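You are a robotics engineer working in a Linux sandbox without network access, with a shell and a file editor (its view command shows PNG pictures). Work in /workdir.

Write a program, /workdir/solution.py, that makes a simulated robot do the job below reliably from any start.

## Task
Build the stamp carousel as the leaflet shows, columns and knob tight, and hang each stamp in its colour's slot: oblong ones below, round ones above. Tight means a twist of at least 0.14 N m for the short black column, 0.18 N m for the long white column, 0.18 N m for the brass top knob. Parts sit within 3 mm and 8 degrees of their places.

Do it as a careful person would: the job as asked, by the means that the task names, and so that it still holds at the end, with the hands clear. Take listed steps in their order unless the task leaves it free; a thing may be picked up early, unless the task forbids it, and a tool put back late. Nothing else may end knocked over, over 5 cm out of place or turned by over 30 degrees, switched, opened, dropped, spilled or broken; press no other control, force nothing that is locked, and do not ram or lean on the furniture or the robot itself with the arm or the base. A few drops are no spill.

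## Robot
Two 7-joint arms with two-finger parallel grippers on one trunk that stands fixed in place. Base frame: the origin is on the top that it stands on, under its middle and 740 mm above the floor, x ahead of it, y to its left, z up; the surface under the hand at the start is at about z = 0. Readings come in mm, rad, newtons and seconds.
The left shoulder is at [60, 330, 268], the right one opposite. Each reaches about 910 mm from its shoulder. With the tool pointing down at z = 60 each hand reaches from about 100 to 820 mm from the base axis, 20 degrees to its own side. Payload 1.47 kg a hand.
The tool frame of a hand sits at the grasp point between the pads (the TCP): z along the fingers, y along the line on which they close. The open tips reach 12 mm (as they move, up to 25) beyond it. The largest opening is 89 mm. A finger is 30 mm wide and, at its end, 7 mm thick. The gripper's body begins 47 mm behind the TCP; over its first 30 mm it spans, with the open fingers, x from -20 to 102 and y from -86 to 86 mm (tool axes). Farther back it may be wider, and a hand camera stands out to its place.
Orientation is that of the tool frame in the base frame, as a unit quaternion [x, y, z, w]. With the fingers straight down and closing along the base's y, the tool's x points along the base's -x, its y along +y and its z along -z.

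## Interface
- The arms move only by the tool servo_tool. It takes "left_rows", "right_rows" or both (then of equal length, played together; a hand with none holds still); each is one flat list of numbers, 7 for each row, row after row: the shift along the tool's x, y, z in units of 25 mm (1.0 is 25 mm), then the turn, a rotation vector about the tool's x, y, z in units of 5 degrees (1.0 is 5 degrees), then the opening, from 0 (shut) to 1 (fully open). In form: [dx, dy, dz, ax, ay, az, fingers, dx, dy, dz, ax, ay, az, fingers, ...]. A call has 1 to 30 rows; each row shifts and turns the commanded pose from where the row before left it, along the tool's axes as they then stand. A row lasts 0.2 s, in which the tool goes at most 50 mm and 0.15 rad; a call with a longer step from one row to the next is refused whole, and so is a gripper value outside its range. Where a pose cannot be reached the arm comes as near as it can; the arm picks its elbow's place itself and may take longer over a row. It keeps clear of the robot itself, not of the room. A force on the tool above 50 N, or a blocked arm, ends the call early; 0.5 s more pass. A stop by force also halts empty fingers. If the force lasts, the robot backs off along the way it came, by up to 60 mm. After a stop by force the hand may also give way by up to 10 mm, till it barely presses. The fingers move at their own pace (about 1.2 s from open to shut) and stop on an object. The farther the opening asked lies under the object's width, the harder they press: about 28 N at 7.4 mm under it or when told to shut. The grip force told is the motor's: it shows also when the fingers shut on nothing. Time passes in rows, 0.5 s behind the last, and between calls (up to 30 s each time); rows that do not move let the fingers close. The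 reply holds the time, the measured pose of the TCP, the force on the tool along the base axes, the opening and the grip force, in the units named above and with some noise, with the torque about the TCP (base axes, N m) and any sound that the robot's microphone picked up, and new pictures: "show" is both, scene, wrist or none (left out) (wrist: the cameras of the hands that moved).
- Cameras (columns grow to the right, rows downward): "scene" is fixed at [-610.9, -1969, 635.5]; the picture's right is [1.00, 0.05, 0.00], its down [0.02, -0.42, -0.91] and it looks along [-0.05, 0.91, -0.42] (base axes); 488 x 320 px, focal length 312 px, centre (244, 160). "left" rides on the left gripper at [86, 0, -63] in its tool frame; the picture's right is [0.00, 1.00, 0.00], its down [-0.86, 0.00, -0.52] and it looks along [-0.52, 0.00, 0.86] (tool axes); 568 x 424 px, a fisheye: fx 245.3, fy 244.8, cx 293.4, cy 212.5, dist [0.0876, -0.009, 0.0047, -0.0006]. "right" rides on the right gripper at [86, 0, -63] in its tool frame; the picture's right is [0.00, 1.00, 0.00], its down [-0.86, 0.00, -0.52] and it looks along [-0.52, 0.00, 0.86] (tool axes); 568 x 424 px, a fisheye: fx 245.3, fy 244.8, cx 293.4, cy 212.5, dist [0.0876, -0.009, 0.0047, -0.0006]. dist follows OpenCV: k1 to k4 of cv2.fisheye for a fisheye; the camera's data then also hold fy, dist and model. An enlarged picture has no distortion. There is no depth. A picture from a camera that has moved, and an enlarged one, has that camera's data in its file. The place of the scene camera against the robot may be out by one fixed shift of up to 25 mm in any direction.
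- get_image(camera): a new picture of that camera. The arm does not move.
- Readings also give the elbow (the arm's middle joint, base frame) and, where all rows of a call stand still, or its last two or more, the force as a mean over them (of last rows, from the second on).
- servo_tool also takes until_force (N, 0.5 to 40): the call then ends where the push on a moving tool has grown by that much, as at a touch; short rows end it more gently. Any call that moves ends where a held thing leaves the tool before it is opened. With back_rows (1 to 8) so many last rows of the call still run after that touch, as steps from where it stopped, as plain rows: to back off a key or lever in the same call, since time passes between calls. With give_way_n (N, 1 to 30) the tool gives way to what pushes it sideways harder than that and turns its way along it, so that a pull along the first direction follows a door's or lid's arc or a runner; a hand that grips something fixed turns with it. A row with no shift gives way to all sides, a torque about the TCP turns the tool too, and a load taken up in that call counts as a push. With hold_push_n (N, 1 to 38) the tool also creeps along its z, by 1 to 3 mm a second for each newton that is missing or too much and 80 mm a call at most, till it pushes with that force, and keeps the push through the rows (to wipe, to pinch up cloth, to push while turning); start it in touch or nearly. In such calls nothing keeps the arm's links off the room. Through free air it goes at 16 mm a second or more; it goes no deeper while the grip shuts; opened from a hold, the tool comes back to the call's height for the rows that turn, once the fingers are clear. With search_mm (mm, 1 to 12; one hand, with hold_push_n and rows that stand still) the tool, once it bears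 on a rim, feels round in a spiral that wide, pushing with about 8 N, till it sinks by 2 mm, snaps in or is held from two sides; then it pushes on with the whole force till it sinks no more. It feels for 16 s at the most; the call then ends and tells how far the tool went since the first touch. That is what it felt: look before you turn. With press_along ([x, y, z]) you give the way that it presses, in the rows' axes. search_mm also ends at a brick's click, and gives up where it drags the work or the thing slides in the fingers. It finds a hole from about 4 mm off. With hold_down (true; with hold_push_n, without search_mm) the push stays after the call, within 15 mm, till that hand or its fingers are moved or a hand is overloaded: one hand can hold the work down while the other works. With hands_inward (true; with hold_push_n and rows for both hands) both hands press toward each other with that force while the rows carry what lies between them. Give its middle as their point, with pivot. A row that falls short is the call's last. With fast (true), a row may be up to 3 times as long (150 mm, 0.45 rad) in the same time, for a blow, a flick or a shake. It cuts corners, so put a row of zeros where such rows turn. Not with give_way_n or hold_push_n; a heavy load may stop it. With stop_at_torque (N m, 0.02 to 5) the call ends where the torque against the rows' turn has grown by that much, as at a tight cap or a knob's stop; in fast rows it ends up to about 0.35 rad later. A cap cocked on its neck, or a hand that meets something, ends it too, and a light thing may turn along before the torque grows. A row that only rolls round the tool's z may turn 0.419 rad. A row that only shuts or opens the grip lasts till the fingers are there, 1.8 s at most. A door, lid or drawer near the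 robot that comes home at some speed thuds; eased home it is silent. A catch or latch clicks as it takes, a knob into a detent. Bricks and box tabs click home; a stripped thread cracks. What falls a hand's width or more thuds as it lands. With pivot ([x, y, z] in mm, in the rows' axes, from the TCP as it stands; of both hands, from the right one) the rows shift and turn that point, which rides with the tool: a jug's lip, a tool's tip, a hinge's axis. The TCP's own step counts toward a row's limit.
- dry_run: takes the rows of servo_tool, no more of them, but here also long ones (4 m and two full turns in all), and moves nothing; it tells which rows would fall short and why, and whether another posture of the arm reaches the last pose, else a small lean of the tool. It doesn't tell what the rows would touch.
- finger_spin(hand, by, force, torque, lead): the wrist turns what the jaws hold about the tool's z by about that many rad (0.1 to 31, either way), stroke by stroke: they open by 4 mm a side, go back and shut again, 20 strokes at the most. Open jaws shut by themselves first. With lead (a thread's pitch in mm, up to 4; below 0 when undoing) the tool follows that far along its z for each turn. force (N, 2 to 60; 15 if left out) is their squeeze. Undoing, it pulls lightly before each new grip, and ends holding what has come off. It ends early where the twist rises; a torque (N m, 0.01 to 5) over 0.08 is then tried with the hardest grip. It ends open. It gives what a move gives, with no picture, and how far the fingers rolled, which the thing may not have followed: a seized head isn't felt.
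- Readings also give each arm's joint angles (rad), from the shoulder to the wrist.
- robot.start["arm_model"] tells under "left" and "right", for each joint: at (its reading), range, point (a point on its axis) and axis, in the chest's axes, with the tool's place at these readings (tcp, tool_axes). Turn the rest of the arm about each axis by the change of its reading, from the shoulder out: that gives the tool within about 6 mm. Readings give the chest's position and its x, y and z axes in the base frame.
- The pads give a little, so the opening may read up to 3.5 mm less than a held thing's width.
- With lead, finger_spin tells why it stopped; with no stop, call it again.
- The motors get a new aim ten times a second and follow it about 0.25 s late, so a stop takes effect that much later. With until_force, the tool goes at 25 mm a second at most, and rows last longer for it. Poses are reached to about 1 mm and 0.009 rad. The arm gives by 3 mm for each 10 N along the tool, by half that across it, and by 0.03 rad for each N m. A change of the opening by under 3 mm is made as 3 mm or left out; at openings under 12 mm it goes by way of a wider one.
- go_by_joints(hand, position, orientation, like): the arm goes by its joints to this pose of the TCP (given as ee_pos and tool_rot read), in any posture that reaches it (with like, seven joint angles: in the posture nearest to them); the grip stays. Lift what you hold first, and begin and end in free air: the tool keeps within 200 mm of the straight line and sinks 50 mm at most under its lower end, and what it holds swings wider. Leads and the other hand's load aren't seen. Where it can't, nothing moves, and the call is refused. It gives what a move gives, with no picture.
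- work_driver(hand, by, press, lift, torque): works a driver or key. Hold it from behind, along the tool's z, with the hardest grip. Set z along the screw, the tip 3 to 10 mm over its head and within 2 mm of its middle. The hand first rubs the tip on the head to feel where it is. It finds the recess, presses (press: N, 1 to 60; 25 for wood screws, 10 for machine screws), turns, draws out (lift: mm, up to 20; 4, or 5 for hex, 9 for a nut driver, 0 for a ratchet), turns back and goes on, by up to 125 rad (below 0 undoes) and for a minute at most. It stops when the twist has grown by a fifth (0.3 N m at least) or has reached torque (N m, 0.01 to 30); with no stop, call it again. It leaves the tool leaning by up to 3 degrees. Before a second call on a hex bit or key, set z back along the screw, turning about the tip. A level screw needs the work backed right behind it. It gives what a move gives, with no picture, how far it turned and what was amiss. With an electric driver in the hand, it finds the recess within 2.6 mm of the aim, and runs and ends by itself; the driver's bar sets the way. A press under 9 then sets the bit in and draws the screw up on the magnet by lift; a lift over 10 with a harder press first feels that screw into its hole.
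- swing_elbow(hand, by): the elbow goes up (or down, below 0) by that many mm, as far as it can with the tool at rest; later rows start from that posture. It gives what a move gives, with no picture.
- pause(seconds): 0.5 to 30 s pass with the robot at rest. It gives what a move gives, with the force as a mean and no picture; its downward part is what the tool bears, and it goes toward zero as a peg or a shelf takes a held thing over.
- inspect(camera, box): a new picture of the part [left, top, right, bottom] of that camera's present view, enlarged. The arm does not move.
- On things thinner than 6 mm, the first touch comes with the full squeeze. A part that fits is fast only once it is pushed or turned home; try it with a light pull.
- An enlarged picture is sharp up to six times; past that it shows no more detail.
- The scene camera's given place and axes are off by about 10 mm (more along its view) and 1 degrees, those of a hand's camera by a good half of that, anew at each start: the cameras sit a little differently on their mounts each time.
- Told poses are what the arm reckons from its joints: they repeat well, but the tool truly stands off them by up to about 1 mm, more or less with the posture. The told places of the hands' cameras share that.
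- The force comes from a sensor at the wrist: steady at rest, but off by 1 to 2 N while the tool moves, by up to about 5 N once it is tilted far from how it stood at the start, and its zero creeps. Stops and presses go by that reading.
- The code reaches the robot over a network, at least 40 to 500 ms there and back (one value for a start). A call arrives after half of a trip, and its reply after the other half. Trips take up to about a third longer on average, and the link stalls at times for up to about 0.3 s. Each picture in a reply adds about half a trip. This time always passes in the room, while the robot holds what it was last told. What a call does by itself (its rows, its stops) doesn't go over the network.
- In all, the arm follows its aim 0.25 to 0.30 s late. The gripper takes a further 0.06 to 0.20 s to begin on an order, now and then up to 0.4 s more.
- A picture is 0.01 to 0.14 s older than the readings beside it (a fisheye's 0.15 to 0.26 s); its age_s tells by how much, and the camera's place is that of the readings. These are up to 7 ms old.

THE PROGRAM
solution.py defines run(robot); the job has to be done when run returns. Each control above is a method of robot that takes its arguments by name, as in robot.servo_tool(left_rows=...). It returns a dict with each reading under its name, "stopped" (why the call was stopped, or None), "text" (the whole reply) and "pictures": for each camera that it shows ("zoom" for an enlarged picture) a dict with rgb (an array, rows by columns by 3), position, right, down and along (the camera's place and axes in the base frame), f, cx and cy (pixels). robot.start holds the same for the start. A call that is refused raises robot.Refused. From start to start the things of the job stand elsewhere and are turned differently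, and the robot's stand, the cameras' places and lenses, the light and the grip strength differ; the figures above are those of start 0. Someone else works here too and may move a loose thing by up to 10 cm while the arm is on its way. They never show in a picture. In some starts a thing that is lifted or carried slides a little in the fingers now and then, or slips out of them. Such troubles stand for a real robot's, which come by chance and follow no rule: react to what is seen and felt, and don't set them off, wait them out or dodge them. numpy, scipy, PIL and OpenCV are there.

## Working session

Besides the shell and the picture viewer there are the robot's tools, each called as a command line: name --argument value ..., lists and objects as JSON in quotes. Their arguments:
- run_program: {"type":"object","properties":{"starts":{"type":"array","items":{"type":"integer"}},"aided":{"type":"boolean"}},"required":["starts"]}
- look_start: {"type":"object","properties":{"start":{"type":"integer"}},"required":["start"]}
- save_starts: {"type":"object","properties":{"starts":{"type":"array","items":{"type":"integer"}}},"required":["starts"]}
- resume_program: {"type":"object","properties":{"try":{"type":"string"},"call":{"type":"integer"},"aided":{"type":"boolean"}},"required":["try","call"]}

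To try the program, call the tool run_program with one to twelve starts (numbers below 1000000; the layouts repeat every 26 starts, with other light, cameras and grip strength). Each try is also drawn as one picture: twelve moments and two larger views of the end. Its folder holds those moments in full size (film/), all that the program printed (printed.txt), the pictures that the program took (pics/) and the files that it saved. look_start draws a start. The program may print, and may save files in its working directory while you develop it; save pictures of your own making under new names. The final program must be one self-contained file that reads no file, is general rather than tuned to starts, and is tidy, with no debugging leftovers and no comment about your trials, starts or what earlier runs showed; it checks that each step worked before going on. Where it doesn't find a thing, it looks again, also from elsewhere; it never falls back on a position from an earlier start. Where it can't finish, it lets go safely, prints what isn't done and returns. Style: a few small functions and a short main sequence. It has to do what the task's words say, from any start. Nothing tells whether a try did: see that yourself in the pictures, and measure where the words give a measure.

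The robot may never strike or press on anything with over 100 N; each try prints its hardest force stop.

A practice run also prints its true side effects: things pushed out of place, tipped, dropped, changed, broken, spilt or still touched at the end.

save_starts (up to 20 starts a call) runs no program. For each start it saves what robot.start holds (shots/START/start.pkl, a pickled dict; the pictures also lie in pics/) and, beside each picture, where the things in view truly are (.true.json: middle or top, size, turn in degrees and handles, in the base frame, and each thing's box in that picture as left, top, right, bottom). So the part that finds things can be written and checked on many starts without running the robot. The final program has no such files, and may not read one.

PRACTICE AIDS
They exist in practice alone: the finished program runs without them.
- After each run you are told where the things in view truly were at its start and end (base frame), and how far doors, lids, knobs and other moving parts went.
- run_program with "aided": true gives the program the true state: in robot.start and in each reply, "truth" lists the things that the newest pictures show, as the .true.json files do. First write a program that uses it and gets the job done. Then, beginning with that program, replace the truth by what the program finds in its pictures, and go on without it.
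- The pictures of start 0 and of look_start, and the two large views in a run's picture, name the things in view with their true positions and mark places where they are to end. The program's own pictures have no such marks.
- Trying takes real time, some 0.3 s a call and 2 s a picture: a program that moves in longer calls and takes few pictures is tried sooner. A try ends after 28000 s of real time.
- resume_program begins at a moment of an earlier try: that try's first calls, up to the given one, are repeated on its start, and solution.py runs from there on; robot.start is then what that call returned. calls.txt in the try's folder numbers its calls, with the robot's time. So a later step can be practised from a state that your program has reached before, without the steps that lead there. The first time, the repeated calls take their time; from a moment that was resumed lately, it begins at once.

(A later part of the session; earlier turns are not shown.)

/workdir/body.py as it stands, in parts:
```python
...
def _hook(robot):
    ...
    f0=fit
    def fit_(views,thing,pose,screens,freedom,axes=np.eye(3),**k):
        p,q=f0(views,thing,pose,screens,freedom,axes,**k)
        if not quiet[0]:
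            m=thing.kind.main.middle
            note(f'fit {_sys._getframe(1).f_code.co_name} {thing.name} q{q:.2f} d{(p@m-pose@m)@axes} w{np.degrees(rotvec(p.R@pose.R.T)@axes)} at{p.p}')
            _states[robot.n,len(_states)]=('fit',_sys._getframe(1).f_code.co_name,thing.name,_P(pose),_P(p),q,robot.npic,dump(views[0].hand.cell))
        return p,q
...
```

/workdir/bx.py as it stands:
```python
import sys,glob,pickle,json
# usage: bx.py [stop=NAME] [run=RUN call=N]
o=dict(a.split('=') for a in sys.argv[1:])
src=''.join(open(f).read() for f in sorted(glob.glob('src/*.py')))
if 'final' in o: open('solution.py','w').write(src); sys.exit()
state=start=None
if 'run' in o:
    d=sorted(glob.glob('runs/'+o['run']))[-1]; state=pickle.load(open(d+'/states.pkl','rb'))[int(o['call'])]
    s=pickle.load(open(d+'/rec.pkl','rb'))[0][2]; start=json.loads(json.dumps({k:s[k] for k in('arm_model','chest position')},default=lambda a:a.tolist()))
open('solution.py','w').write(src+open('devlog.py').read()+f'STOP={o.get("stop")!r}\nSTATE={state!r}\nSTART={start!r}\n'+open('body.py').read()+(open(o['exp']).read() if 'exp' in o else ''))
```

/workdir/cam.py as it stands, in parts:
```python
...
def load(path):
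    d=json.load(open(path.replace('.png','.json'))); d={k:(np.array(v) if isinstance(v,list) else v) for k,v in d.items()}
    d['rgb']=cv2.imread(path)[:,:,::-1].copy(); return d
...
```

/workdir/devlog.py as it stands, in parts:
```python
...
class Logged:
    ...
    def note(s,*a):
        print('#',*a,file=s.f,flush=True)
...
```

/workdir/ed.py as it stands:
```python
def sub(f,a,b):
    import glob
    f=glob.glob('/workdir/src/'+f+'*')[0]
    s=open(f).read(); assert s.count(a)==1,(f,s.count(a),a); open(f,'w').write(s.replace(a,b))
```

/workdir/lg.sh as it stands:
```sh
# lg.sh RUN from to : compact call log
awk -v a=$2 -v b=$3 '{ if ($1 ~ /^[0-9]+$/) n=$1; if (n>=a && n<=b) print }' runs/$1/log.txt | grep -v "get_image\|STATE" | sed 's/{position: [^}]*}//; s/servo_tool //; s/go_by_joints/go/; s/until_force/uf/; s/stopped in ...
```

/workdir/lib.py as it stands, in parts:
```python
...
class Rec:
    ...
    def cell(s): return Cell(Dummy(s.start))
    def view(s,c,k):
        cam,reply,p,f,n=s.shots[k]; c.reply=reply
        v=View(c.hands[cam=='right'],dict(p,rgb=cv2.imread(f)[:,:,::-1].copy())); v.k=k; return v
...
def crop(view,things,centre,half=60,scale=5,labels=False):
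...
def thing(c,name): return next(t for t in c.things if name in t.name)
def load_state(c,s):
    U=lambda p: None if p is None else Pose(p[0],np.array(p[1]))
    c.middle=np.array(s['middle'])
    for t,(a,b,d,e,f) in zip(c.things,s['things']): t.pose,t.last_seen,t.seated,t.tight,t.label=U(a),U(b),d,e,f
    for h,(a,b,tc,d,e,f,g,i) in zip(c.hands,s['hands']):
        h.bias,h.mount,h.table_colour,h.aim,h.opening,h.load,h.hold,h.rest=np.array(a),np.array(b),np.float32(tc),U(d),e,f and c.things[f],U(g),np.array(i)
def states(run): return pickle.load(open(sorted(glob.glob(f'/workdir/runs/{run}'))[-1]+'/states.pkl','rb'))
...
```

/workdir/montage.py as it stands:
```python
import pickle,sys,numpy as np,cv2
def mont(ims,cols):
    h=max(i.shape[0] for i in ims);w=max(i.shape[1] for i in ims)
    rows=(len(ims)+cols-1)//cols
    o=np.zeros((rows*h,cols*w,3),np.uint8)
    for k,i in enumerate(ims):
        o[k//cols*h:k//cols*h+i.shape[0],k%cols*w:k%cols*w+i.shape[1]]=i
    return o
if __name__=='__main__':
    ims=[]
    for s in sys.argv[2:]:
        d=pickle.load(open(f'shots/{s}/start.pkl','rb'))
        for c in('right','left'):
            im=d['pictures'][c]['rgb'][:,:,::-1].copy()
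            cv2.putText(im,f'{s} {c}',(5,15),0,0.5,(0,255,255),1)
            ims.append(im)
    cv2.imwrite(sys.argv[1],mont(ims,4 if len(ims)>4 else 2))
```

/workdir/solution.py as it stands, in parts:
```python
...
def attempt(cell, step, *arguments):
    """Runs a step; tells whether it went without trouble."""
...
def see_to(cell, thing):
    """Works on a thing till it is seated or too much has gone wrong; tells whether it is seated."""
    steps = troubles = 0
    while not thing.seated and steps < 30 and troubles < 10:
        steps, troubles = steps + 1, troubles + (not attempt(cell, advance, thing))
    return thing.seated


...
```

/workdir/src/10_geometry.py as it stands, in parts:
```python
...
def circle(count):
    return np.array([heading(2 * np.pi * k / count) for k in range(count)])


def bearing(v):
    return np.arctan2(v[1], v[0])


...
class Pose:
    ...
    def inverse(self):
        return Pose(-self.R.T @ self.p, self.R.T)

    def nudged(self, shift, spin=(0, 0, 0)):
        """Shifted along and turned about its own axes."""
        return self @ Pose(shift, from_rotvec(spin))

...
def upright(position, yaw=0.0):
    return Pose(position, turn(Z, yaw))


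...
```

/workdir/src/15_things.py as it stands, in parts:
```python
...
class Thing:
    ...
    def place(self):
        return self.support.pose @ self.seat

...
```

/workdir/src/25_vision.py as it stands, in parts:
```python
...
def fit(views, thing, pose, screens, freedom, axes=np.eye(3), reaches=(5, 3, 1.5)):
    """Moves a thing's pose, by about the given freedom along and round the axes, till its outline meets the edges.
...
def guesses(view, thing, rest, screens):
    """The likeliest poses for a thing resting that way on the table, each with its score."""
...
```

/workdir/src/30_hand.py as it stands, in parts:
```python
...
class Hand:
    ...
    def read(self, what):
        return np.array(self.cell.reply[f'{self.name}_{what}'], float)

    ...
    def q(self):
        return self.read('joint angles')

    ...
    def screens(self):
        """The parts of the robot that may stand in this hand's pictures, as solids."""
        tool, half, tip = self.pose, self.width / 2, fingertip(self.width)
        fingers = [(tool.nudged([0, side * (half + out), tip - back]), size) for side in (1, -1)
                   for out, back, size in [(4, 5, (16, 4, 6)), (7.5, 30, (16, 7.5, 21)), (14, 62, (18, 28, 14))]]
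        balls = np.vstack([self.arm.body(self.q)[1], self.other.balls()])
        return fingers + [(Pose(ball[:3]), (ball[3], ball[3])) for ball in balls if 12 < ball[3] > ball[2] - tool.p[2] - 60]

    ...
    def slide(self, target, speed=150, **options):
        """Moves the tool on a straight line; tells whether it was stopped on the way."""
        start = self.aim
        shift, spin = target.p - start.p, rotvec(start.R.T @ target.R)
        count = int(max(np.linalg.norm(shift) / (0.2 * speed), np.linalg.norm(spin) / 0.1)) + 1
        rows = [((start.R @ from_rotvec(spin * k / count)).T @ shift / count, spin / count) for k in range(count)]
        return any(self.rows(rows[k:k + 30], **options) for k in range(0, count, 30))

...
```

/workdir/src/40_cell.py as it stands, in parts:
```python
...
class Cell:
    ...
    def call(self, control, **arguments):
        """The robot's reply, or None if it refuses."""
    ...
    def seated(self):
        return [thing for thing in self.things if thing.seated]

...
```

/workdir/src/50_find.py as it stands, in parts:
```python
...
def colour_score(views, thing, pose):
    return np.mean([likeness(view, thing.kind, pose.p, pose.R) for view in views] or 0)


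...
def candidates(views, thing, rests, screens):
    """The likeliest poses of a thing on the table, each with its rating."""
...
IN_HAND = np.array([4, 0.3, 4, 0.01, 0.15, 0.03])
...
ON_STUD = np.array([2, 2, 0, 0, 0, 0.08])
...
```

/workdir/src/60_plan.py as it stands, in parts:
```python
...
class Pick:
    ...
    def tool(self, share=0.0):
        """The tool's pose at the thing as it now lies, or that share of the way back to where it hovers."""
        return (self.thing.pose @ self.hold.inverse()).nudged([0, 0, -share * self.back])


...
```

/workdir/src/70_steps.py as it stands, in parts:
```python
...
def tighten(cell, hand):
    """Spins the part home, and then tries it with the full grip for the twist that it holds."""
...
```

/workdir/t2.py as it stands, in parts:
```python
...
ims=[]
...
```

```bash
cd /workdir && cat > p1.py <<'E'
from ed import sub
sub('50','''    """Corrects the hold: of a small thing only to the side, unless it has plainly slid or swung in the fingers."""
''','''    """Corrects the hold; that of a small thing only sideways and round its axis, unless it has plainly slid or swung."""
''')
sub('50','''        plain = hand.load.kind.is_plate or np.linalg.norm(across_view, axis=1).max() > 2.5
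        hand.hold = hold if plain else hand.hold + Y * (hold @ waist - hand.hold @ waist)''','''        plain = hand.load.kind.is_plate or np.linalg.norm(across_view, axis=1).max() > 2.5
        turned = hand.hold @ upright([0, 0, 0], (before.inverse() @ pose).yaw)
        hand.hold = hold if plain else turned + Y * (hold @ waist - turned @ waist)''')
sub('50','''IN_HAND = np.array([4, 0.3, 4, 0.01, 0.15, 0.03])''','''IN_HAND = np.array([4, 0.3, 4, 0.01, 0.15, 0.08])''')
sub('50','''cell.screens(hand.load), IN_HAND, tool.R)''','''cell.screens(hand.load), IN_HAND, tool.R, (8, 5, 3, 1.5))''')
sub('50','''    turns = [upright(spot, thing.last_seen.yaw + bearing(way)) for way in circle(72 if thing.kind.is_plate else 1)]
    guess = max(turns, key=lambda pose: colour_score(views, thing, pose))
    pose, quality = fit(views, thing, guess, cell.screens(thing), freedom, place.R)
''','''    turns = [upright(spot, thing.last_seen.yaw + bearing(way)) for way in circle(72 if thing.kind.is_plate else 1)]
    tries = {turns[0], max(turns, key=lambda pose: colour_score(views, thing, pose))}
    pose, quality = max([fit(views, thing, guess, cell.screens(thing), freedom, place.R) for guess in tries],
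                        key=lambda find: find[1])
''')
E
python3 p1.py; cat > e2.py <<'E'
def screw_on(cell, hand, tool):
    def F(tag): cell.call('pause',seconds=.6); cell.robot.note(tag,hand.pose.p-tool.p,hand.read('contact_force'),hand.read('ft_torque').round(2).tolist())
    for off in ([0,6,0],[0,3,0],[2,0,0],[0,0,0]):
        t=tool.nudged(off); cell.robot.note('OFF',off)
        hand.slide(t+14*Z,until_force=3); F('above')
        hand.slide(t,speed=8,until_force=3); F('touch')
        h=hand.aim
        hand.slide(h.nudged([0,0,0.3],[0,0,1.2])); F('turned')
        s=hand.slide(hand.aim+3*Z,speed=5,until_force=3); F(f'pull {s}')
        if s: break
        hand.slide(t+14*Z)
    hand.slide(hand.aim-1.5*Z); F('back')
    tighten(cell,hand)
E
python3 bx.py run=027_start33 call=462 exp=e2.py "stop=white round stamp"; sed -n '567p' runs/027_start33/calls.txt | cut -c1-150; head -2 runs/027_start33/calls.txt | cut -c1-100
```

```text
567 1101.2 s servo_tool
1 1.9 s servo_tool
2 4.0 s servo_tool
```

resume_program --try "027_start33" --call 567

```text
start 33: the program ran to its end; ended at 1030 s after 4 calls; force stops 0; side effects: car knob is still touched; picture: runs/028_start33/film.png
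truly, at the start (base frame, mm): large slotted disc middle [257.0, 354.0, 8.0], turned 84.0 degrees; red oblong stamp middle [430.0, -187.0, 33.0], turned -13.0 degrees; orange oblong stamp middle [194.0, 87.0, 33.0], turned 25.0 degrees; yellow oblong stamp middle [246.0, -180.0, 33.0], turned -168.0 degrees; green oblong stamp middle [167.0, -26.0, 33.0], turned 60.0 degrees; teal oblong stamp middle [407.0, -381.0, 33.0], turned 60.0 degrees; blue oblong stamp middle [122.0, -171.0, 33.0], turned -80.0 degrees; purple oblong stamp middle [213.0, -99.0, 33.0], turned -13.0 degrees; black oblong stamp middle [421.0, -468.0, 33.0], turned -19.0 degrees; small slotted disc middle [535.0, 352.0, 8.0], turned -98.0 degrees; red round stamp middle [340.0, -368.0, 33.0], turned 26.0 degrees; white round stamp middle [192.0, -433.0, 33.0], turned -32.0 degrees; green round stamp middle [268.0, -273.0, 33.0], turned 70.0 degrees; yellow round stamp middle [468.0, -72.0, 33.0], turned -145.0 degrees; blue round stamp middle [199.0, -255.0, 33.0], turned -146.0 degrees; black round stamp middle [429.0, -319.0, 33.0], turned 55.0 degrees
truly, at the end (base frame, mm): large slotted disc middle [318.0, 12.0, 94.0], turned -83.0 degrees; red oblong stamp middle [326.0, -69.0, 79.0], turned 0.0 degrees; orange oblong stamp middle [378.0, -34.0, 79.0], turned 54.0 degrees; yellow oblong stamp middle [392.0, 21.0, 79.0], turned 98.0 degrees; green oblong stamp middle [362.0, 71.0, 79.0], turned 143.0 degrees; teal oblong stamp middle [328.0, 183.0, 11.0], turned -166.0 degrees; blue oblong stamp middle [256.0, 60.0, 79.0], turned -138.0 degrees; purple oblong stamp middle [187.0, -30.0, 11.0], turned 107.0 degrees; black oblong stamp middle [264.0, -57.0, 80.0], turned -42.0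 degrees; small slotted disc middle [308.0, 5.0, 116.0], turned -78.0 degrees; red round stamp middle [340.0, -368.0, 33.0], turned 26.0 degrees; green round stamp middle [268.0, -273.0, 33.0], turned 70.0 degrees; yellow round stamp middle [468.0, -72.0, 33.0], turned -145.0 degrees; black round stamp middle [429.0, -319.0, 33.0], turned 55.0 degrees; short black column middle [318.0, 12.0, 67.0], turned -141.0 degrees; long white column middle [295.0, 72.0, 103.0], turned 47.0 degrees
CRASH TypeError('_hook.<locals>.fit_() takes from 5 to 6 positional arguments but 7 were given')
```

```bash
cd /workdir && sed -i 's/def fit_(views,thing,pose,screens,freedom,axes=np.eye(3),\*\*k):/def fit_(views,thing,pose,screens,freedom,axes=np.eye(3),*a,**k):/; s/p,q=f0(views,thing,pose,screens,freedom,axes,\*\*k)/p,q=f0(views,thing,pose,screens,freedom,axes,*a,**k)/' body.py && cat >> e2.py <<'E'
def build(cell):
    all(see_to(cell,t) for t in cell.things if 'oblong' not in t.name)
    attempt(cell,check_all)
E
python3 bx.py exp=e2.py; python3 -c "import ast;ast.parse(open('solution.py').read())"; timeout 100 python3 t12.py 6
```

```text
6 OK  85 430 11s Rblro/l15/p6
```

run_program --starts '[32]' --aided true

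```text
start 32: the program ran to its end; ended at 1032 s after 429 calls; force stops 0; side effects: car red round is still touched; picture: runs/029_start32/film.png
truly, at the start (base frame, mm): large slotted disc middle [274.0, 339.0, 8.0], turned -109.0 degrees; red oblong stamp middle [385.0, -110.0, 33.0], turned -168.0 degrees; orange oblong stamp middle [426.0, -229.0, 33.0], turned -83.0 degrees; yellow oblong stamp middle [127.0, -88.0, 33.0], turned 14.0 degrees; green oblong stamp middle [368.0, -189.0, 33.0], turned 61.0 degrees; teal oblong stamp middle [469.0, -80.0, 33.0], turned -73.0 degrees; blue oblong stamp middle [314.0, -352.0, 33.0], turned -30.0 degrees; purple oblong stamp middle [195.0, -176.0, 33.0], turned -89.0 degrees; black oblong stamp middle [406.0, -313.0, 33.0], turned -95.0 degrees; small slotted disc middle [560.0, 346.0, 8.0], turned 94.0 degrees; red round stamp middle [299.0, -415.0, 33.0], turned 87.0 degrees; white round stamp middle [293.0, -296.0, 33.0], turned -9.0 degrees; green round stamp middle [497.0, -396.0, 33.0], turned -51.0 degrees; yellow round stamp middle [425.0, -386.0, 33.0], turned 41.0 degrees; blue round stamp middle [216.0, -320.0, 33.0], turned 35.0 degrees; black round stamp middle [242.0, -135.0, 33.0], turned 56.0 degrees
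truly, at the end (base frame, mm): large slotted disc middle [317.0, 13.0, 94.0], turned -91.0 degrees; red oblong stamp middle [292.0, -188.0, 33.0], turned 122.0 degrees; orange oblong stamp middle [426.0, -229.0, 33.0], turned -83.0 degrees; yellow oblong stamp middle [127.0, -88.0, 33.0], turned 14.0 degrees; green oblong stamp middle [368.0, -189.0, 33.0], turned 61.0 degrees; teal oblong stamp middle [469.0, -80.0, 33.0], turned -73.0 degrees; blue oblong stamp middle [314.0, -352.0, 33.0], turned -30.0 degrees; purple oblong stamp middle [195.0, -176.0, 33.0], turned -89.0 degrees; black oblong stamp middle [406.0, -313.0, 33.0], turned -95.0 degrees; small slotted disc middle [316.0, 12.0, 184.0], turned -100.0 degrees; red round stamp middle [284.0, -450.0, 320.0], turned 69.0 degrees; white round stamp middle [293.0, -296.0, 33.0], turned -9.0 degrees; green round stamp middle [497.0, -396.0, 33.0], turned -51.0 degrees; yellow round stamp middle [425.0, -386.0, 33.0], turned 41.0 degrees; blue round stamp middle [216.0, -320.0, 33.0], turned 35.0 degrees; black round stamp middle [242.0, -135.0, 33.0], turned 56.0 degrees
[385] Trying again: the red round stamp does not go into its place.
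[401] Trying again: the carousel is nowhere to be seen.
[415] Trying again: the carousel is nowhere to be seen.
[429] Trying again: the carousel is nowhere to be seen.
```

```bash
cd /workdir && grep "^# \(OFF\|above\|touch\|turned\|pull\|back \|==\)\|finger_spin" runs/029_start32/log.txt | sed 's/ j\[[^]]*\]//; s/{by[^}]*}//' | cut -c1-230 | head -100
```

```text
# == take short black column left at [299.4 190.4  12.6] open 43 hold axis [-1.0, -0.0, 0.0] d 90
# == hand_over short black column left
# == seat short black column right
# OFF [0, 6, 0]
# above [ 4.6 -4.2 14.2] [ 0.   0.3 -0.1] [-0.04, 0.0, 0.01]
# touch [ 5.1 -3.5  7.8] [-0.1  0.1  0.1] [-0.04, 0.0, 0.01]
# turned [ 4.8 -3.6  7.8] [-0.1  0.4 -0.1] [-0.03, 0.02, 0.0]
# pull False [ 4.5 -4.  10.5] [ 0.2  0.4 -0.2] [-0.06, 0.04, 0.0]
# OFF [0, 3, 0]
# above [ 2.5 -2.2 13.8] [0.  0.1 0.1] [-0.02, 0.0, 0.01]
# touch [ 3.  -1.8  7.9] [-0.2 -0.1  0.3] [-0.05, 0.04, 0.01]
# turned [ 2.6 -2.   7.9] [ 0.7  0.3 -0.1] [-0.05, 0.01, 0.01]
# pull False [ 2.2 -2.2 10.3] [0.  0.4 0. ] [-0.05, 0.01, 0.0]
# OFF [2, 0, 0]
# above [ 0.4  1.5 13.6] [0.2 0.1 0.1] [-0.02, 0.04, 0.0]
# touch [0.5 1.9 7.7] [ 0.  -0.1  0.2] [-0.01, 0.02, 0.01]
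# turned [0.3 1.9 7.7] [-0.3  0.5 -0.1] [-0.05, -0.01, 0.0]
# pull False [ 0.2  1.2 10.5] [ 0.1  0.2 -0.3] [-0.04, 0.02, 0.0]
# OFF [0, 0, 0]
# above [-0.4  0.1 13.9] [ 0.   0.4 -0.2] [-0.06, 0.01, 0.01]
# touch [-0.1 -0.5  3.6] [0.  0.3 0.2] [-0.03, 0.06, -0.01]
# turned [ 0.1 -0.9  3.3] [0.5 0.1 0. ] [0.0, -0.02, -0.01]
# pull True [ 0.1 -0.8  3.3] [ 0.3  0.1 -0.3] [-0.03, 0.02, 0.0]
# back [ 0.1 -0.8  3.3] [-0.3 -1.   2.1] [-0.02, 0.07, 0.0]
127 263.7 finger_spin R  p[318.1,11.9,86.6] F[-0.1,0.2,0.2] T[-0.03,-0.01,0.01] w38.9 fingers rolled: 17.104 strokes: 6
128 310.4 finger_spin R  p[318.2,12.0,85.5] F[0.1,0.2,0.1] T[-0.02,0.02,0.0] w38.9 fingers rolled: 6.754 strokes: 5 stopped: the twist at the wrist rose to the torque asked for
# == check_seat short black column
# == take long white column right at [392.6 -30.8  12.6] open 43 hold axis [1.0, 0.0, 0.0] d -90
# == set_down long white column right
# == take red oblong stamp right at [ 384.4 -111.     0. ] open 40 hold axis [0.0, 0.0, -1.0] d -0
# == set_down red oblong stamp right
# == take large disc right at [273.6 338.9   0. ] open 49 hold axis [0.0, 0.0, -1.0] d -178
# == seat large disc right
# == check_seat large disc
# == take long white column left at [434.8  99.2  12.6] open 43 hold axis [1.0, -0.0, -0.0] d 90
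# == set_down long white column left
# == take long white column left at [282.9 237.9  12.6] open 43 hold axis [-1.0, -0.0, -0.0] d 92
# == hand_over long white column left
# == seat long white column right
# OFF [0, 6, 0]
# above [ 4.4 -3.7 14.6] [-0.1  0.  -0.6] [-0.01, -0.01, 0.0]
# touch [ 4.5 -3.4  8.1] [ 0.  -0.3  0.2] [0.01, 0.02, 0.0]
# turned [ 4.6 -3.4  8.4] [ 0.5  0.2 -0.1] [0.03, 0.06, -0.01]
# pull False [ 5.1 -3.  10.3] [ 0.2  0.  -0.7] [0.0, 0.04, -0.01]
# OFF [0, 3, 0]
# above [ 2.5 -1.1 13.1] [ 0.4  0.  -0.5] [0.01, 0.06, 0.0]
# touch [ 2.5 -1.   8. ] [ 0.1 -0.4  0.2] [0.02, 0.02, 0.0]
# turned [ 2.1 -1.3  8.2] [-0.4 -0.3  0.2] [0.02, 0.01, 0.0]
# pull False [ 2.7 -0.8 10.6] [ 0.  -0.2 -0.9] [0.03, 0.0, 0.0]
# OFF [2, 0, 0]
# above [ 1.5  0.9 14.2] [ 0.1 -0.2 -0.8] [0.04, 0.02, 0.0]
# touch [1.6 1.4 8. ] [ 0.3 -0.3  0.4] [0.04, 0.04, 0.0]
# turned [1.3 1.5 7.8] [ 0.2 -0.3  0.5] [0.04, 0.02, -0.01]
# pull False [ 1.4  1.2 11. ] [ 0.   0.  -0.9] [-0.01, 0.0, 0.0]
# OFF [0, 0, 0]
# above [ 0.6  0.2 14.8] [ 0.2 -0.3 -0.4] [0.05, 0.04, -0.01]
# touch [ 0.8 -0.7  4.9] [ 0.3 -0.3  0.4] [-0.17, -0.11, -0.01]
# turned [ 0.5 -1.7  4.7] [ 1.  -5.4 -0.5] [0.43, -0.07, -0.02]
# pull True [ 0.6 -1.7  4.6] [ 0.2 -6.3  1.4] [0.38, -0.05, -0.02]
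# back [ 0.7 -1.8  4.6] [-1.6 -6.8  3.1] [0.36, -0.06, -0.01]
278 603.9 finger_spin R  p[317.5,12.7,176.7] F[0.3,-0.2,-0.1] T[0.03,0.04,-0.02] w38.9 fingers rolled: 17.104 strokes: 6
279 649.8 finger_spin R  p[317.4,12.0,174.7] F[0.2,-0.2,0.2] T[0.05,0.03,-0.02] w39.1 fingers rolled: 6.754 strokes: 5 stopped: the twist at the wrist rose to the torque asked for
# == check_seat long white column
# == take small disc left at [560.4 345.1   0. ] open 49 hold axis [0.0, 0.0, -1.0] d -93
# == seat small disc left
# == check_seat small disc
# == take brass knob left at [434.1 209.9   0. ] open 50 hold axis [0.0, 0.0, -1.0] d -18
# == seat brass knob left
# OFF [0, 6, 0]
# above [-5.  -4.  14.3] [ 0.3 -0.5 -1.5] [0.07, 0.05, 0.0]
# touch [-4.6 -4.   8.2] [-0.3 -0.2  0.2] [0.07, -0.02, -0.01]
# turned [-5.4 -3.7  8.2] [0.  0.1 0.1] [0.07, 0.06, -0.01]
# pull False [-5.2 -4.1 11.2] [ 0.3 -0.1 -1.7] [0.02, 0.04, -0.01]
# OFF [0, 3, 0]
# above [-2.5 -1.9 14.4] [ 0.1 -0.4 -1.5] [0.06, 0.01, -0.01]
# touch [-2.2 -1.8  8.3] [-0.1 -0.1  0.1] [0.07, 0.03, -0.01]
# turned [-1.4 -0.8  7.6] [ 4.   1.5 -2.2] [0.15, 0.09, 0.0]
# pull True [-1.4 -0.9  7.6] [ 2.6  0.7 -0.8] [0.11, 0.04, -0.01]
# back [-1.3 -1.   7.6] [1.8 1.9 1.2] [0.12, 0.04, -0.02]
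346 814.8 finger_spin L  p[316.8,11.1,232.8] F[0.3,-0.4,-0.3] T[0.06,0.05,-0.01] w48.0 fingers rolled: 17.279 strokes: 7
347 879.1 finger_spin L  p[317.4,10.9,230.6] F[0.0,-0.4,0.2] T[0.06,0.01,-0.01] w48.0 fingers rolled: 15.533 strokes: 6
348 915.0 finger_spin L  p[316.6,11.6,228.8] F[0.0,-0.6,-0.2] T[0.09,0.0,-0.01] w48.5 fingers rolled: 4.52 strokes: 4 stopped: the twist at the wrist rose to the torque asked for
# == check_seat brass knob
# == take red round stamp right at [ 298.5 -415.7    0. ] open 40 hold axis [0.0, 0.0, -1.0] d -19
# == seat red round stamp right
# == back_off 
# == find_carousel 
# == back_off 
# == find_carousel 
# == back_off 
# == find_carousel 
```

```bash
cd /workdir && W=170 sh lg.sh 029_start32 296 401 | grep -v " go \|uf:3,n:[234],d:\[-*0.[01],-*0.[01],[347]\|^# \(OFF\|above\|touch\|turned\|pull\|back \)" | awk '!($1>=322 && $1<=345)' | head -90; python3 - <<'E'
import pickle
r=pickle.load(open('/workdir/runs/029_start32/rec.pkl','rb'))
n=0
for name,a,x in r[1:]:
    if isinstance(x,str): continue
    n+=1
    if name=='get_image' and n>280 and 'truth' in x:
        t=x['truth']; t=t['things'] if isinstance(t,dict) else t
        print(n,[(q['name'][:5],q['centre'],q['yaw']) for q in t if 'disc' in q['name']])
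E
```

```text
# fit check_target small disc q0.67 d[ 0.  -0.1  0. ] w[0.  0.  0.3] at[560.4 345.4   0. ]
297 673.7 L {n:1,o:0} p[560.1,345.3,30.4] F[-0.1,-0.7,0.1] w31.9
298 675.1 L {n:4,d:[0.0,0.0,-85.0],o:0} p[559.6,345.8,115.1] F[-0.1,-0.3,-1.6] w31.9
# == seat small disc left
# fit check_hold small disc q0.62 d[ 2.6  0.1 -0.7] w[0.1 0.2 0.4] at[313.   12.  227.2]
303 681.4 L {n:1,d:[-2.5,-0.1,0.7],o:0} p[318.6,12.1,256.0] F[-0.1,-0.5,-1.4] w31.9
304 684.2 L {uf:2.5,n:19,d:[0.1,0.2,55.0],o:0} p[318.1,12.1,228.8] F[-0.8,-0.7,-1.7] w31.9 TOUCH11
305 694.4 L {hold_push_n:10,search_mm:5,,n:3,o:0} p[318.5,12.1,205.6] F[-1.4,-1.6,-1.2] w31.9 the left tool went since the first touch:[0.1, 1.0, -0.6] stopped in row 3 (
306 695.5 L {n:1,o:46} p[319.5,12.9,205.6] F[0.1,-0.4,0.1] w46.3
# == check_seat small disc
309 697.8 L {n:2,d:[0.0,-0.0,-39.5],o:46} p[319.6,12.9,244.7] F[0.2,-0.6,-0.2] w46.3
# fit find_on_carousel small disc q0.26 d[-0.2 -0.3  0. ] w[ 0.  0. -2.] at[315.2  12.2 176. ]
# fit find_on_carousel small disc q0.52 d[-0.1  0.4  0. ] w[0.  0.  0.4] at[315.8  12.1 176. ]
# == take brass knob left at [434.1 209.9   0. ] open 50 hold axis [0.0, 0.0, -1.0] d -18
310 699.2 L {n:1,o:50} p[319.3,13.2,245.1] F[0.0,-0.5,-0.3] w50.4
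# fit check_target brass knob q0.84 d[0.9 0.8 0. ] w[0.  0.  1.4] at[435.  210.7  -0. ]
315 705.5 L {n:1,d:[0.6,-1.1,-0.0],o:50,w:[0.0,0.0,-1.0]} p[435.4,211.0,109.3] F[0.2,-0.4,-0.3] w50.4
# fit check_target brass knob q0.76 d[ 0.6 -0.3  0. ] w[ 0.  0. 13.] at[435.5 210.4   0. ]
319 711.2 L {n:1,d:[1.3,0.1,0.0],o:50} p[436.4,210.6,35.9] F[0.1,-0.2,0.0] w50.4
320 712.8 L {n:1,o:0} p[436.4,210.6,35.9] F[0.2,-0.2,0.3] w31.7
321 714.2 L {n:4,d:[0.0,0.0,-85.0],o:0} p[435.7,210.5,120.5] F[0.1,-0.3,-1.6] w31.7
# == seat brass knob left
# fit check_hold brass knob q0.68 d[0.3 0.5 0.2] w[-0.2  0.9 -0.2] at[315.8  12.3 241.4]
# fit check_carousel small disc q0.63 d[ 0.7 -0.6  0. ] w[ 0.  0. -0.] at[316.5  11.5 176. ]
346 814.8 finger_spin L {by:31,force:15,torque:0.26,lead:1.25} p[316.8,11.1,232.8] F[0.3,-0.4,-0.3] w48.0 j[0.77,-0.2,0.11,2.24,0.02,1.1,-2.79] fingers rolled:17.279 stro
347 879.1 finger_spin L {by:31,force:15,torque:0.26,lead:1.25} p[317.4,10.9,230.6] F[0.0,-0.4,0.2] w48.0 j[0.71,-0.2,0.17,2.24,0.04,1.1,-2.63] fingers rolled:15.533 strok
348 915.0 finger_spin L {by:31,force:15,torque:0.26,lead:1.25} p[316.6,11.6,228.8] F[0.0,-0.6,-0.2] w48.5 j[0.5,-0.21,0.37,2.25,0.09,1.1,-0.4] fingers rolled:4.52 strokes
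349 915.7 L {n:1,o:48} p[316.6,11.6,228.8] F[0.1,-0.6,0.0] w48.5
350 916.9 L {n:1,o:0} p[316.7,11.6,228.9] F[0.2,-0.4,0.0] w31.9
351 918.1 L {n:3,o:0,w:[0.0,0.0,3.0]} p[316.8,11.8,228.8] F[-0.3,-0.4,0.1] w31.7
352 919.3 L {n:3,o:0,w:[0.0,0.0,3.0]} p[316.8,11.8,228.9] F[0.0,0.0,0.3] w31.7
353 920.5 L {n:3,o:0,w:[0.0,0.0,3.0]} p[316.8,12.0,228.9] F[-0.4,-0.3,0.0] w31.7
354 921.7 L {n:1,o:48} p[316.8,12.0,228.8] F[0.0,-0.3,0.3] w48.0
# == check_seat brass knob
357 923.9 L {n:2,d:[0.0,-0.0,-48.8],o:48} p[316.5,12.2,277.9] F[-0.1,-0.5,-0.1] w48.0
# fit check_carousel small disc q0.47 d[-1.2 -0.8  0. ] w[ 0.  0. -6.] at[315.3  10.7 176. ]
# fit find_on_carousel brass knob q0.68 d[0.2 0.6 0. ] w[ 0.1 -0.1 -0. ] at[315.9  10.4 192. ]
# == take red round stamp right at [ 298.5 -415.7    0. ] open 40 hold axis [0.0, 0.0, -1.0] d -19
359 927.8 R {n:1,o:40} p[285.7,-450.7,356.2] F[0.1,-0.3,-0.2] w38.9
# fit check_target red round stamp q0.91 d[ 0.1 -0.   0. ] w[0.  0.  9.2] at[ 298.6 -415.7    0. ]
363 931.8 R {n:2,d:[0.1,0.0,0.0],o:40,w:[0.0,0.0,-9.0]} p[299.6,-413.5,109.8] F[0.0,-0.2,0.1] w38.9
# fit check_target red round stamp q0.84 d[0.5 0.2 0. ] w[ 0.   0.  -5.4] at[ 299.1 -415.6    0. ]
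367 936.1 R {n:1,d:[1.2,-0.0,0.0],o:40} p[301.0,-414.4,69.0] F[-0.2,-0.5,-0.2] w38.9
368 937.7 R {n:1,o:0} p[301.1,-414.4,69.0] F[0.2,-0.6,-0.2] w21.6
369 939.0 R {n:4,d:[0.0,0.0,-85.0],o:0} p[300.5,-414.5,154.1] F[-0.1,-0.2,-0.5] w21.6
# == seat red round stamp right
# fit check_hold red round stamp q0.85 d[-2.3 -0.4  1.8] w[-0.2 -0.8 -1.8] at[305.8 -73.8 179. ]
# fit check_carousel small disc q0.55 d[0.2 1.9 0. ] w[ 0.   0.  -2.9] at[315.5  12.6 176. ]
373 944.9 R {n:1,d:[-2.0,4.7,0.0],o:0} p[302.3,-73.7,249.8] F[0.1,-0.8,-0.5] w21.6
375 950.4 R {uf:4,n:15,d:[-35.5,-1.8,0.1],o:0} p[307.7,-37.7,219.1] F[0.0,-0.6,-0.6] w21.6
376 951.5 R {uf:2.5,n:7,d:[-7.5,-0.4,0.0],o:0} p[307.8,-37.5,218.7] F[-0.2,-1.4,-0.3] w21.6 TOUCH3
377 953.1 R {n:5,d:[36.4,1.6,-0.3],o:0} p[302.0,-73.4,219.3] F[0.1,-0.5,-0.6] w21.6
378 953.9 R {uf:3,n:1,d:[0.1,-2.5,-0.0],o:0} p[304.1,-74.3,219.2] F[-0.3,-0.3,-0.6] w21.6
379 956.8 R {uf:4,n:15,d:[-35.5,-1.8,0.1],o:0} p[307.2,-51.4,218.8] F[-1.1,0.2,-0.4] w21.6 TOUCH12
380 958.1 R {n:3,d:[22.6,0.2,-0.2],o:0} p[305.0,-73.9,219.6] F[0.1,-0.3,-0.8] w21.6
381 958.9 R {uf:3,n:1,d:[-0.2,5.0,0.0],o:0} p[300.1,-73.1,219.5] F[0.1,-0.7,-0.6] w21.6
382 962.4 R {uf:4,n:15,d:[-35.5,-1.8,0.1],o:0} p[306.2,-38.0,220.0] F[2.6,-1.6,-0.4] w21.6
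383 963.6 R {uf:2.5,n:7,d:[-7.5,-0.4,0.0],o:0} p[306.4,-37.4,219.8] F[0.2,-1.6,0.0] w21.6 TOUCH3
384 965.2 R {n:5,d:[36.2,2.7,0.7],o:0} p[299.4,-73.0,219.4] F[0.0,-0.2,-0.5] w21.6
385 966.1 R {n:2,d:[0.1,-2.5,-31.0],o:0} p[301.8,-73.7,249.8] F[-0.1,-0.5,-0.6] w21.6
# == back_off 
386 967.1 R {n:2,d:[-0.0,0.0,-40.0],o:0} p[301.3,-73.6,290.0] F[0.2,-0.4,-0.5] w21.6
# == find_carousel 
387 967.9 L {n:1,o:48} p[271.3,474.8,356.7] F[0.0,-0.4,0.1] w48.0
388 968.9 R {n:2,d:[-0.1,0.0,-51.8],o:0} p[301.5,-73.7,342.2] F[0.2,-0.5,-0.6] w21.6
# !! Trying again:the carousel is nowhere to be seen.
# == back_off 
# == find_carousel 
286 [('large', [317.0, 13.0, 94.0], -90.0), ('small', [560.0, 346.0, 8.0], 94.0)]
292 [('large', [317.0, 13.0, 94.0], -90.0), ('small', [560.0, 346.0, 8.0], 94.0)]
296 [('large', [317.0, 13.0, 94.0], -90.0), ('small', [560.0, 346.0, 8.0], 94.0)]
302 [('large', [317.0, 13.0, 94.0], -90.0), ('small', [315.0, 13.0, 234.0], -90.0)]
308 [('large', [317.0, 13.0, 94.0], -90.0), ('small', [317.0, 13.0, 184.0], -90.0)]
314 [('large', [317.0, 13.0, 94.0], -90.0), ('small', [317.0, 13.0, 184.0], -90.0)]
318 [('large', [317.0, 13.0, 94.0], -90.0), ('small', [317.0, 13.0, 184.0], -90.0)]
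325 [('large', [317.0, 13.0, 94.0], -90.0), ('small', [317.0, 13.0, 184.0], -90.0)]
356 [('large', [317.0, 13.0, 94.0], -91.0), ('small', [316.0, 12.0, 184.0], -100.0)]
362 [('large', [317.0, 13.0, 94.0], -91.0), ('small', [316.0, 12.0, 184.0], -100.0)]
366 [('large', [317.0, 13.0, 94.0], -91.0), ('small', [316.0, 12.0, 184.0], -100.0)]
372 [('large', [317.0, 13.0, 94.0], -91.0), ('small', [316.0, 12.0, 184.0], -100.0)]
392 [('large', [317.0, 13.0, 94.0], -91.0), ('small', [316.0, 12.0, 184.0], -100.0)]
395 [('large', [317.0, 13.0, 94.0], -91.0), ('small', [316.0, 12.0, 184.0], -100.0)]
398 [('large', [317.0, 13.0, 94.0], -91.0), ('small', [316.0, 12.0, 184.0], -100.0)]
401 [('large', [317.0, 13.0, 94.0], -91.0), ('small', [316.0, 12.0, 184.0], -100.0)]
406 [('large', [317.0, 13.0, 94.0], -91.0), ('small', [316.0, 12.0, 184.0], -100.0)]
409 [('large', [317.0, 13.0, 94.0], -91.0), ('small', [316.0, 12.0, 184.0], -100.0)]
412 [('large', [317.0, 13.0, 94.0], -91.0), ('small', [316.0, 12.0, 184.0], -100.0)]
415 [('large', [317.0, 13.0, 94.0], -91.0), ('small', [316.0, 12.0, 184.0], -100.0)]
420 [('large', [317.0, 13.0, 94.0], -91.0), ('small', [316.0, 12.0, 184.0], -100.0)]
423 [('large', [317.0, 13.0, 94.0], -91.0), ('small', [316.0, 12.0, 184.0], -100.0)]
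426 [('large', [317.0, 13.0, 94.0], -91.0), ('small', [316.0, 12.0, 184.0], -100.0)]
429 [('large', [317.0, 13.0, 94.0], -91.0), ('small', [316.0, 12.0, 184.0], -100.0)]
```

```bash
cd /workdir && for r in 023_start7 026_start33 027_start33 029_start32; do echo $r; grep "w: \[0.0,0.0,3.0\]\|finger_spin\|== seat.*\(column\|knob\)" runs/$r/log.txt | sed 's/.*finger_spin.*rolled: \([0-9.]*\) strokes: \([0-9]*\)/spin \1\/\2/; s/.*T\[[^,]*,[^,]*,\([^]]*\)\].*/\1/; s/stopped: the twist at the wrist rose to the torque asked for/STOP/; s/# == seat/\n/' | tr '\n' ' ' | sed 's/  \([slb]\)/\n\1/g' | cut -c1-200 | uniq; echo; done
```

```text
023_start7

short black column left spin 18.326/7 spin 6.737/5 STOP 0.24 
long white column right spin 18.326/7 spin 7.034/5 STOP 0.32 

026_start33

short black column left spin 18.326/7 spin 6.72/5 STOP 0.23 0.21 0.41 

027_start33

long white column right spin 18.326/7 spin 6.894/6 STOP 0.21 0.25 0.23 0.21 0.25 0.31 
brass knob right 
brass knob left 
brass knob right 

029_start32

short black column right spin 17.104/6 spin 6.754/5 STOP 0.23 0.22 0.29 0.38 
long white column right spin 17.104/6 spin 6.754/5 STOP 0.27 0.31 
brass knob left spin 17.279/7 spin 15.533/6 spin 4.52/4 STOP 0.17 0.2 0.29 
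```

```bash
cd /workdir && cat > t26.py <<'E'
from lib import *
r=Rec('029_start32'); c=r.cell(); S=states('029_start32'); load_state(c,S[386])
part=thing(c,'small'); ims=[]
vs=[r.view(c,k) for k in range(len(r.shots)) if r.shots[k][4] in(392,395,398,401)]
sc=c.screens(*c.seated())
for v in vs:
    g=guesses(v,part,Pose(part.pose.p*Z),sc); print([(round(s,2),p.p,round(np.degrees(p.yaw))) for s,p in g])
    p,q=fit([v],part,part.pose,c.screens(part),1.5*ON_STUD,reaches=(9,5,3,1.5)); print(q,p.p,np.degrees(p.yaw),colour_score([v],part,p))
    ims.append(crop(v,[(part,p)],p.p,110,2,True))
print(candidates(vs,part,[Pose(part.pose.p*Z)],sc))
cv2.imwrite('v/a.png',np.vstack([np.hstack(ims[:2]),np.hstack(ims[2:])]))
E
python3 t26.py
```

```text
[(np.float64(0.73), array([282.5,   5.8, 176. ]), -172)]
0.6431890939718586 [315.   11.6 176. ] -99.78719116116882 0.6596491228070177
[(np.float64(0.76), array([300.8,  -3.6, 176. ]), -142), (np.float64(0.67), array([112.3, 165.2, 176. ]), 60)]
0.6311913962355018 [315.4  11.4 176. ] -99.76520365710307 0.7587719298245615
[(np.float64(0.76), array([340. ,  -1.3, 176. ]), -53)]
0.5908276472127241 [315.6  11.5 176. ] -99.81744209094693 0.5666666666666669
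[(np.float64(0.74), array([317.8,  52.2, 176. ]), -22), (np.float64(0.69), array([ 121.2, -158.6,  176. ]), -105)]
0.6425341274120271 [315.2  11.6 176. ] -99.79921734860307 0.6263157894736844
[(np.float64(0.06447622368542537), <lib.Pose object at 0x7fac99d4e330>), (np.float64(0.08324275003778384), <lib.Pose object at 0x7fac99d4ce30>), (np.float64(0.08219806427180318), <lib.Pose object at 0x7fac99d4d550>), (np.float64(0.06555631197980688), <lib.Pose object at 0x7fac99d4deb0>)]
```

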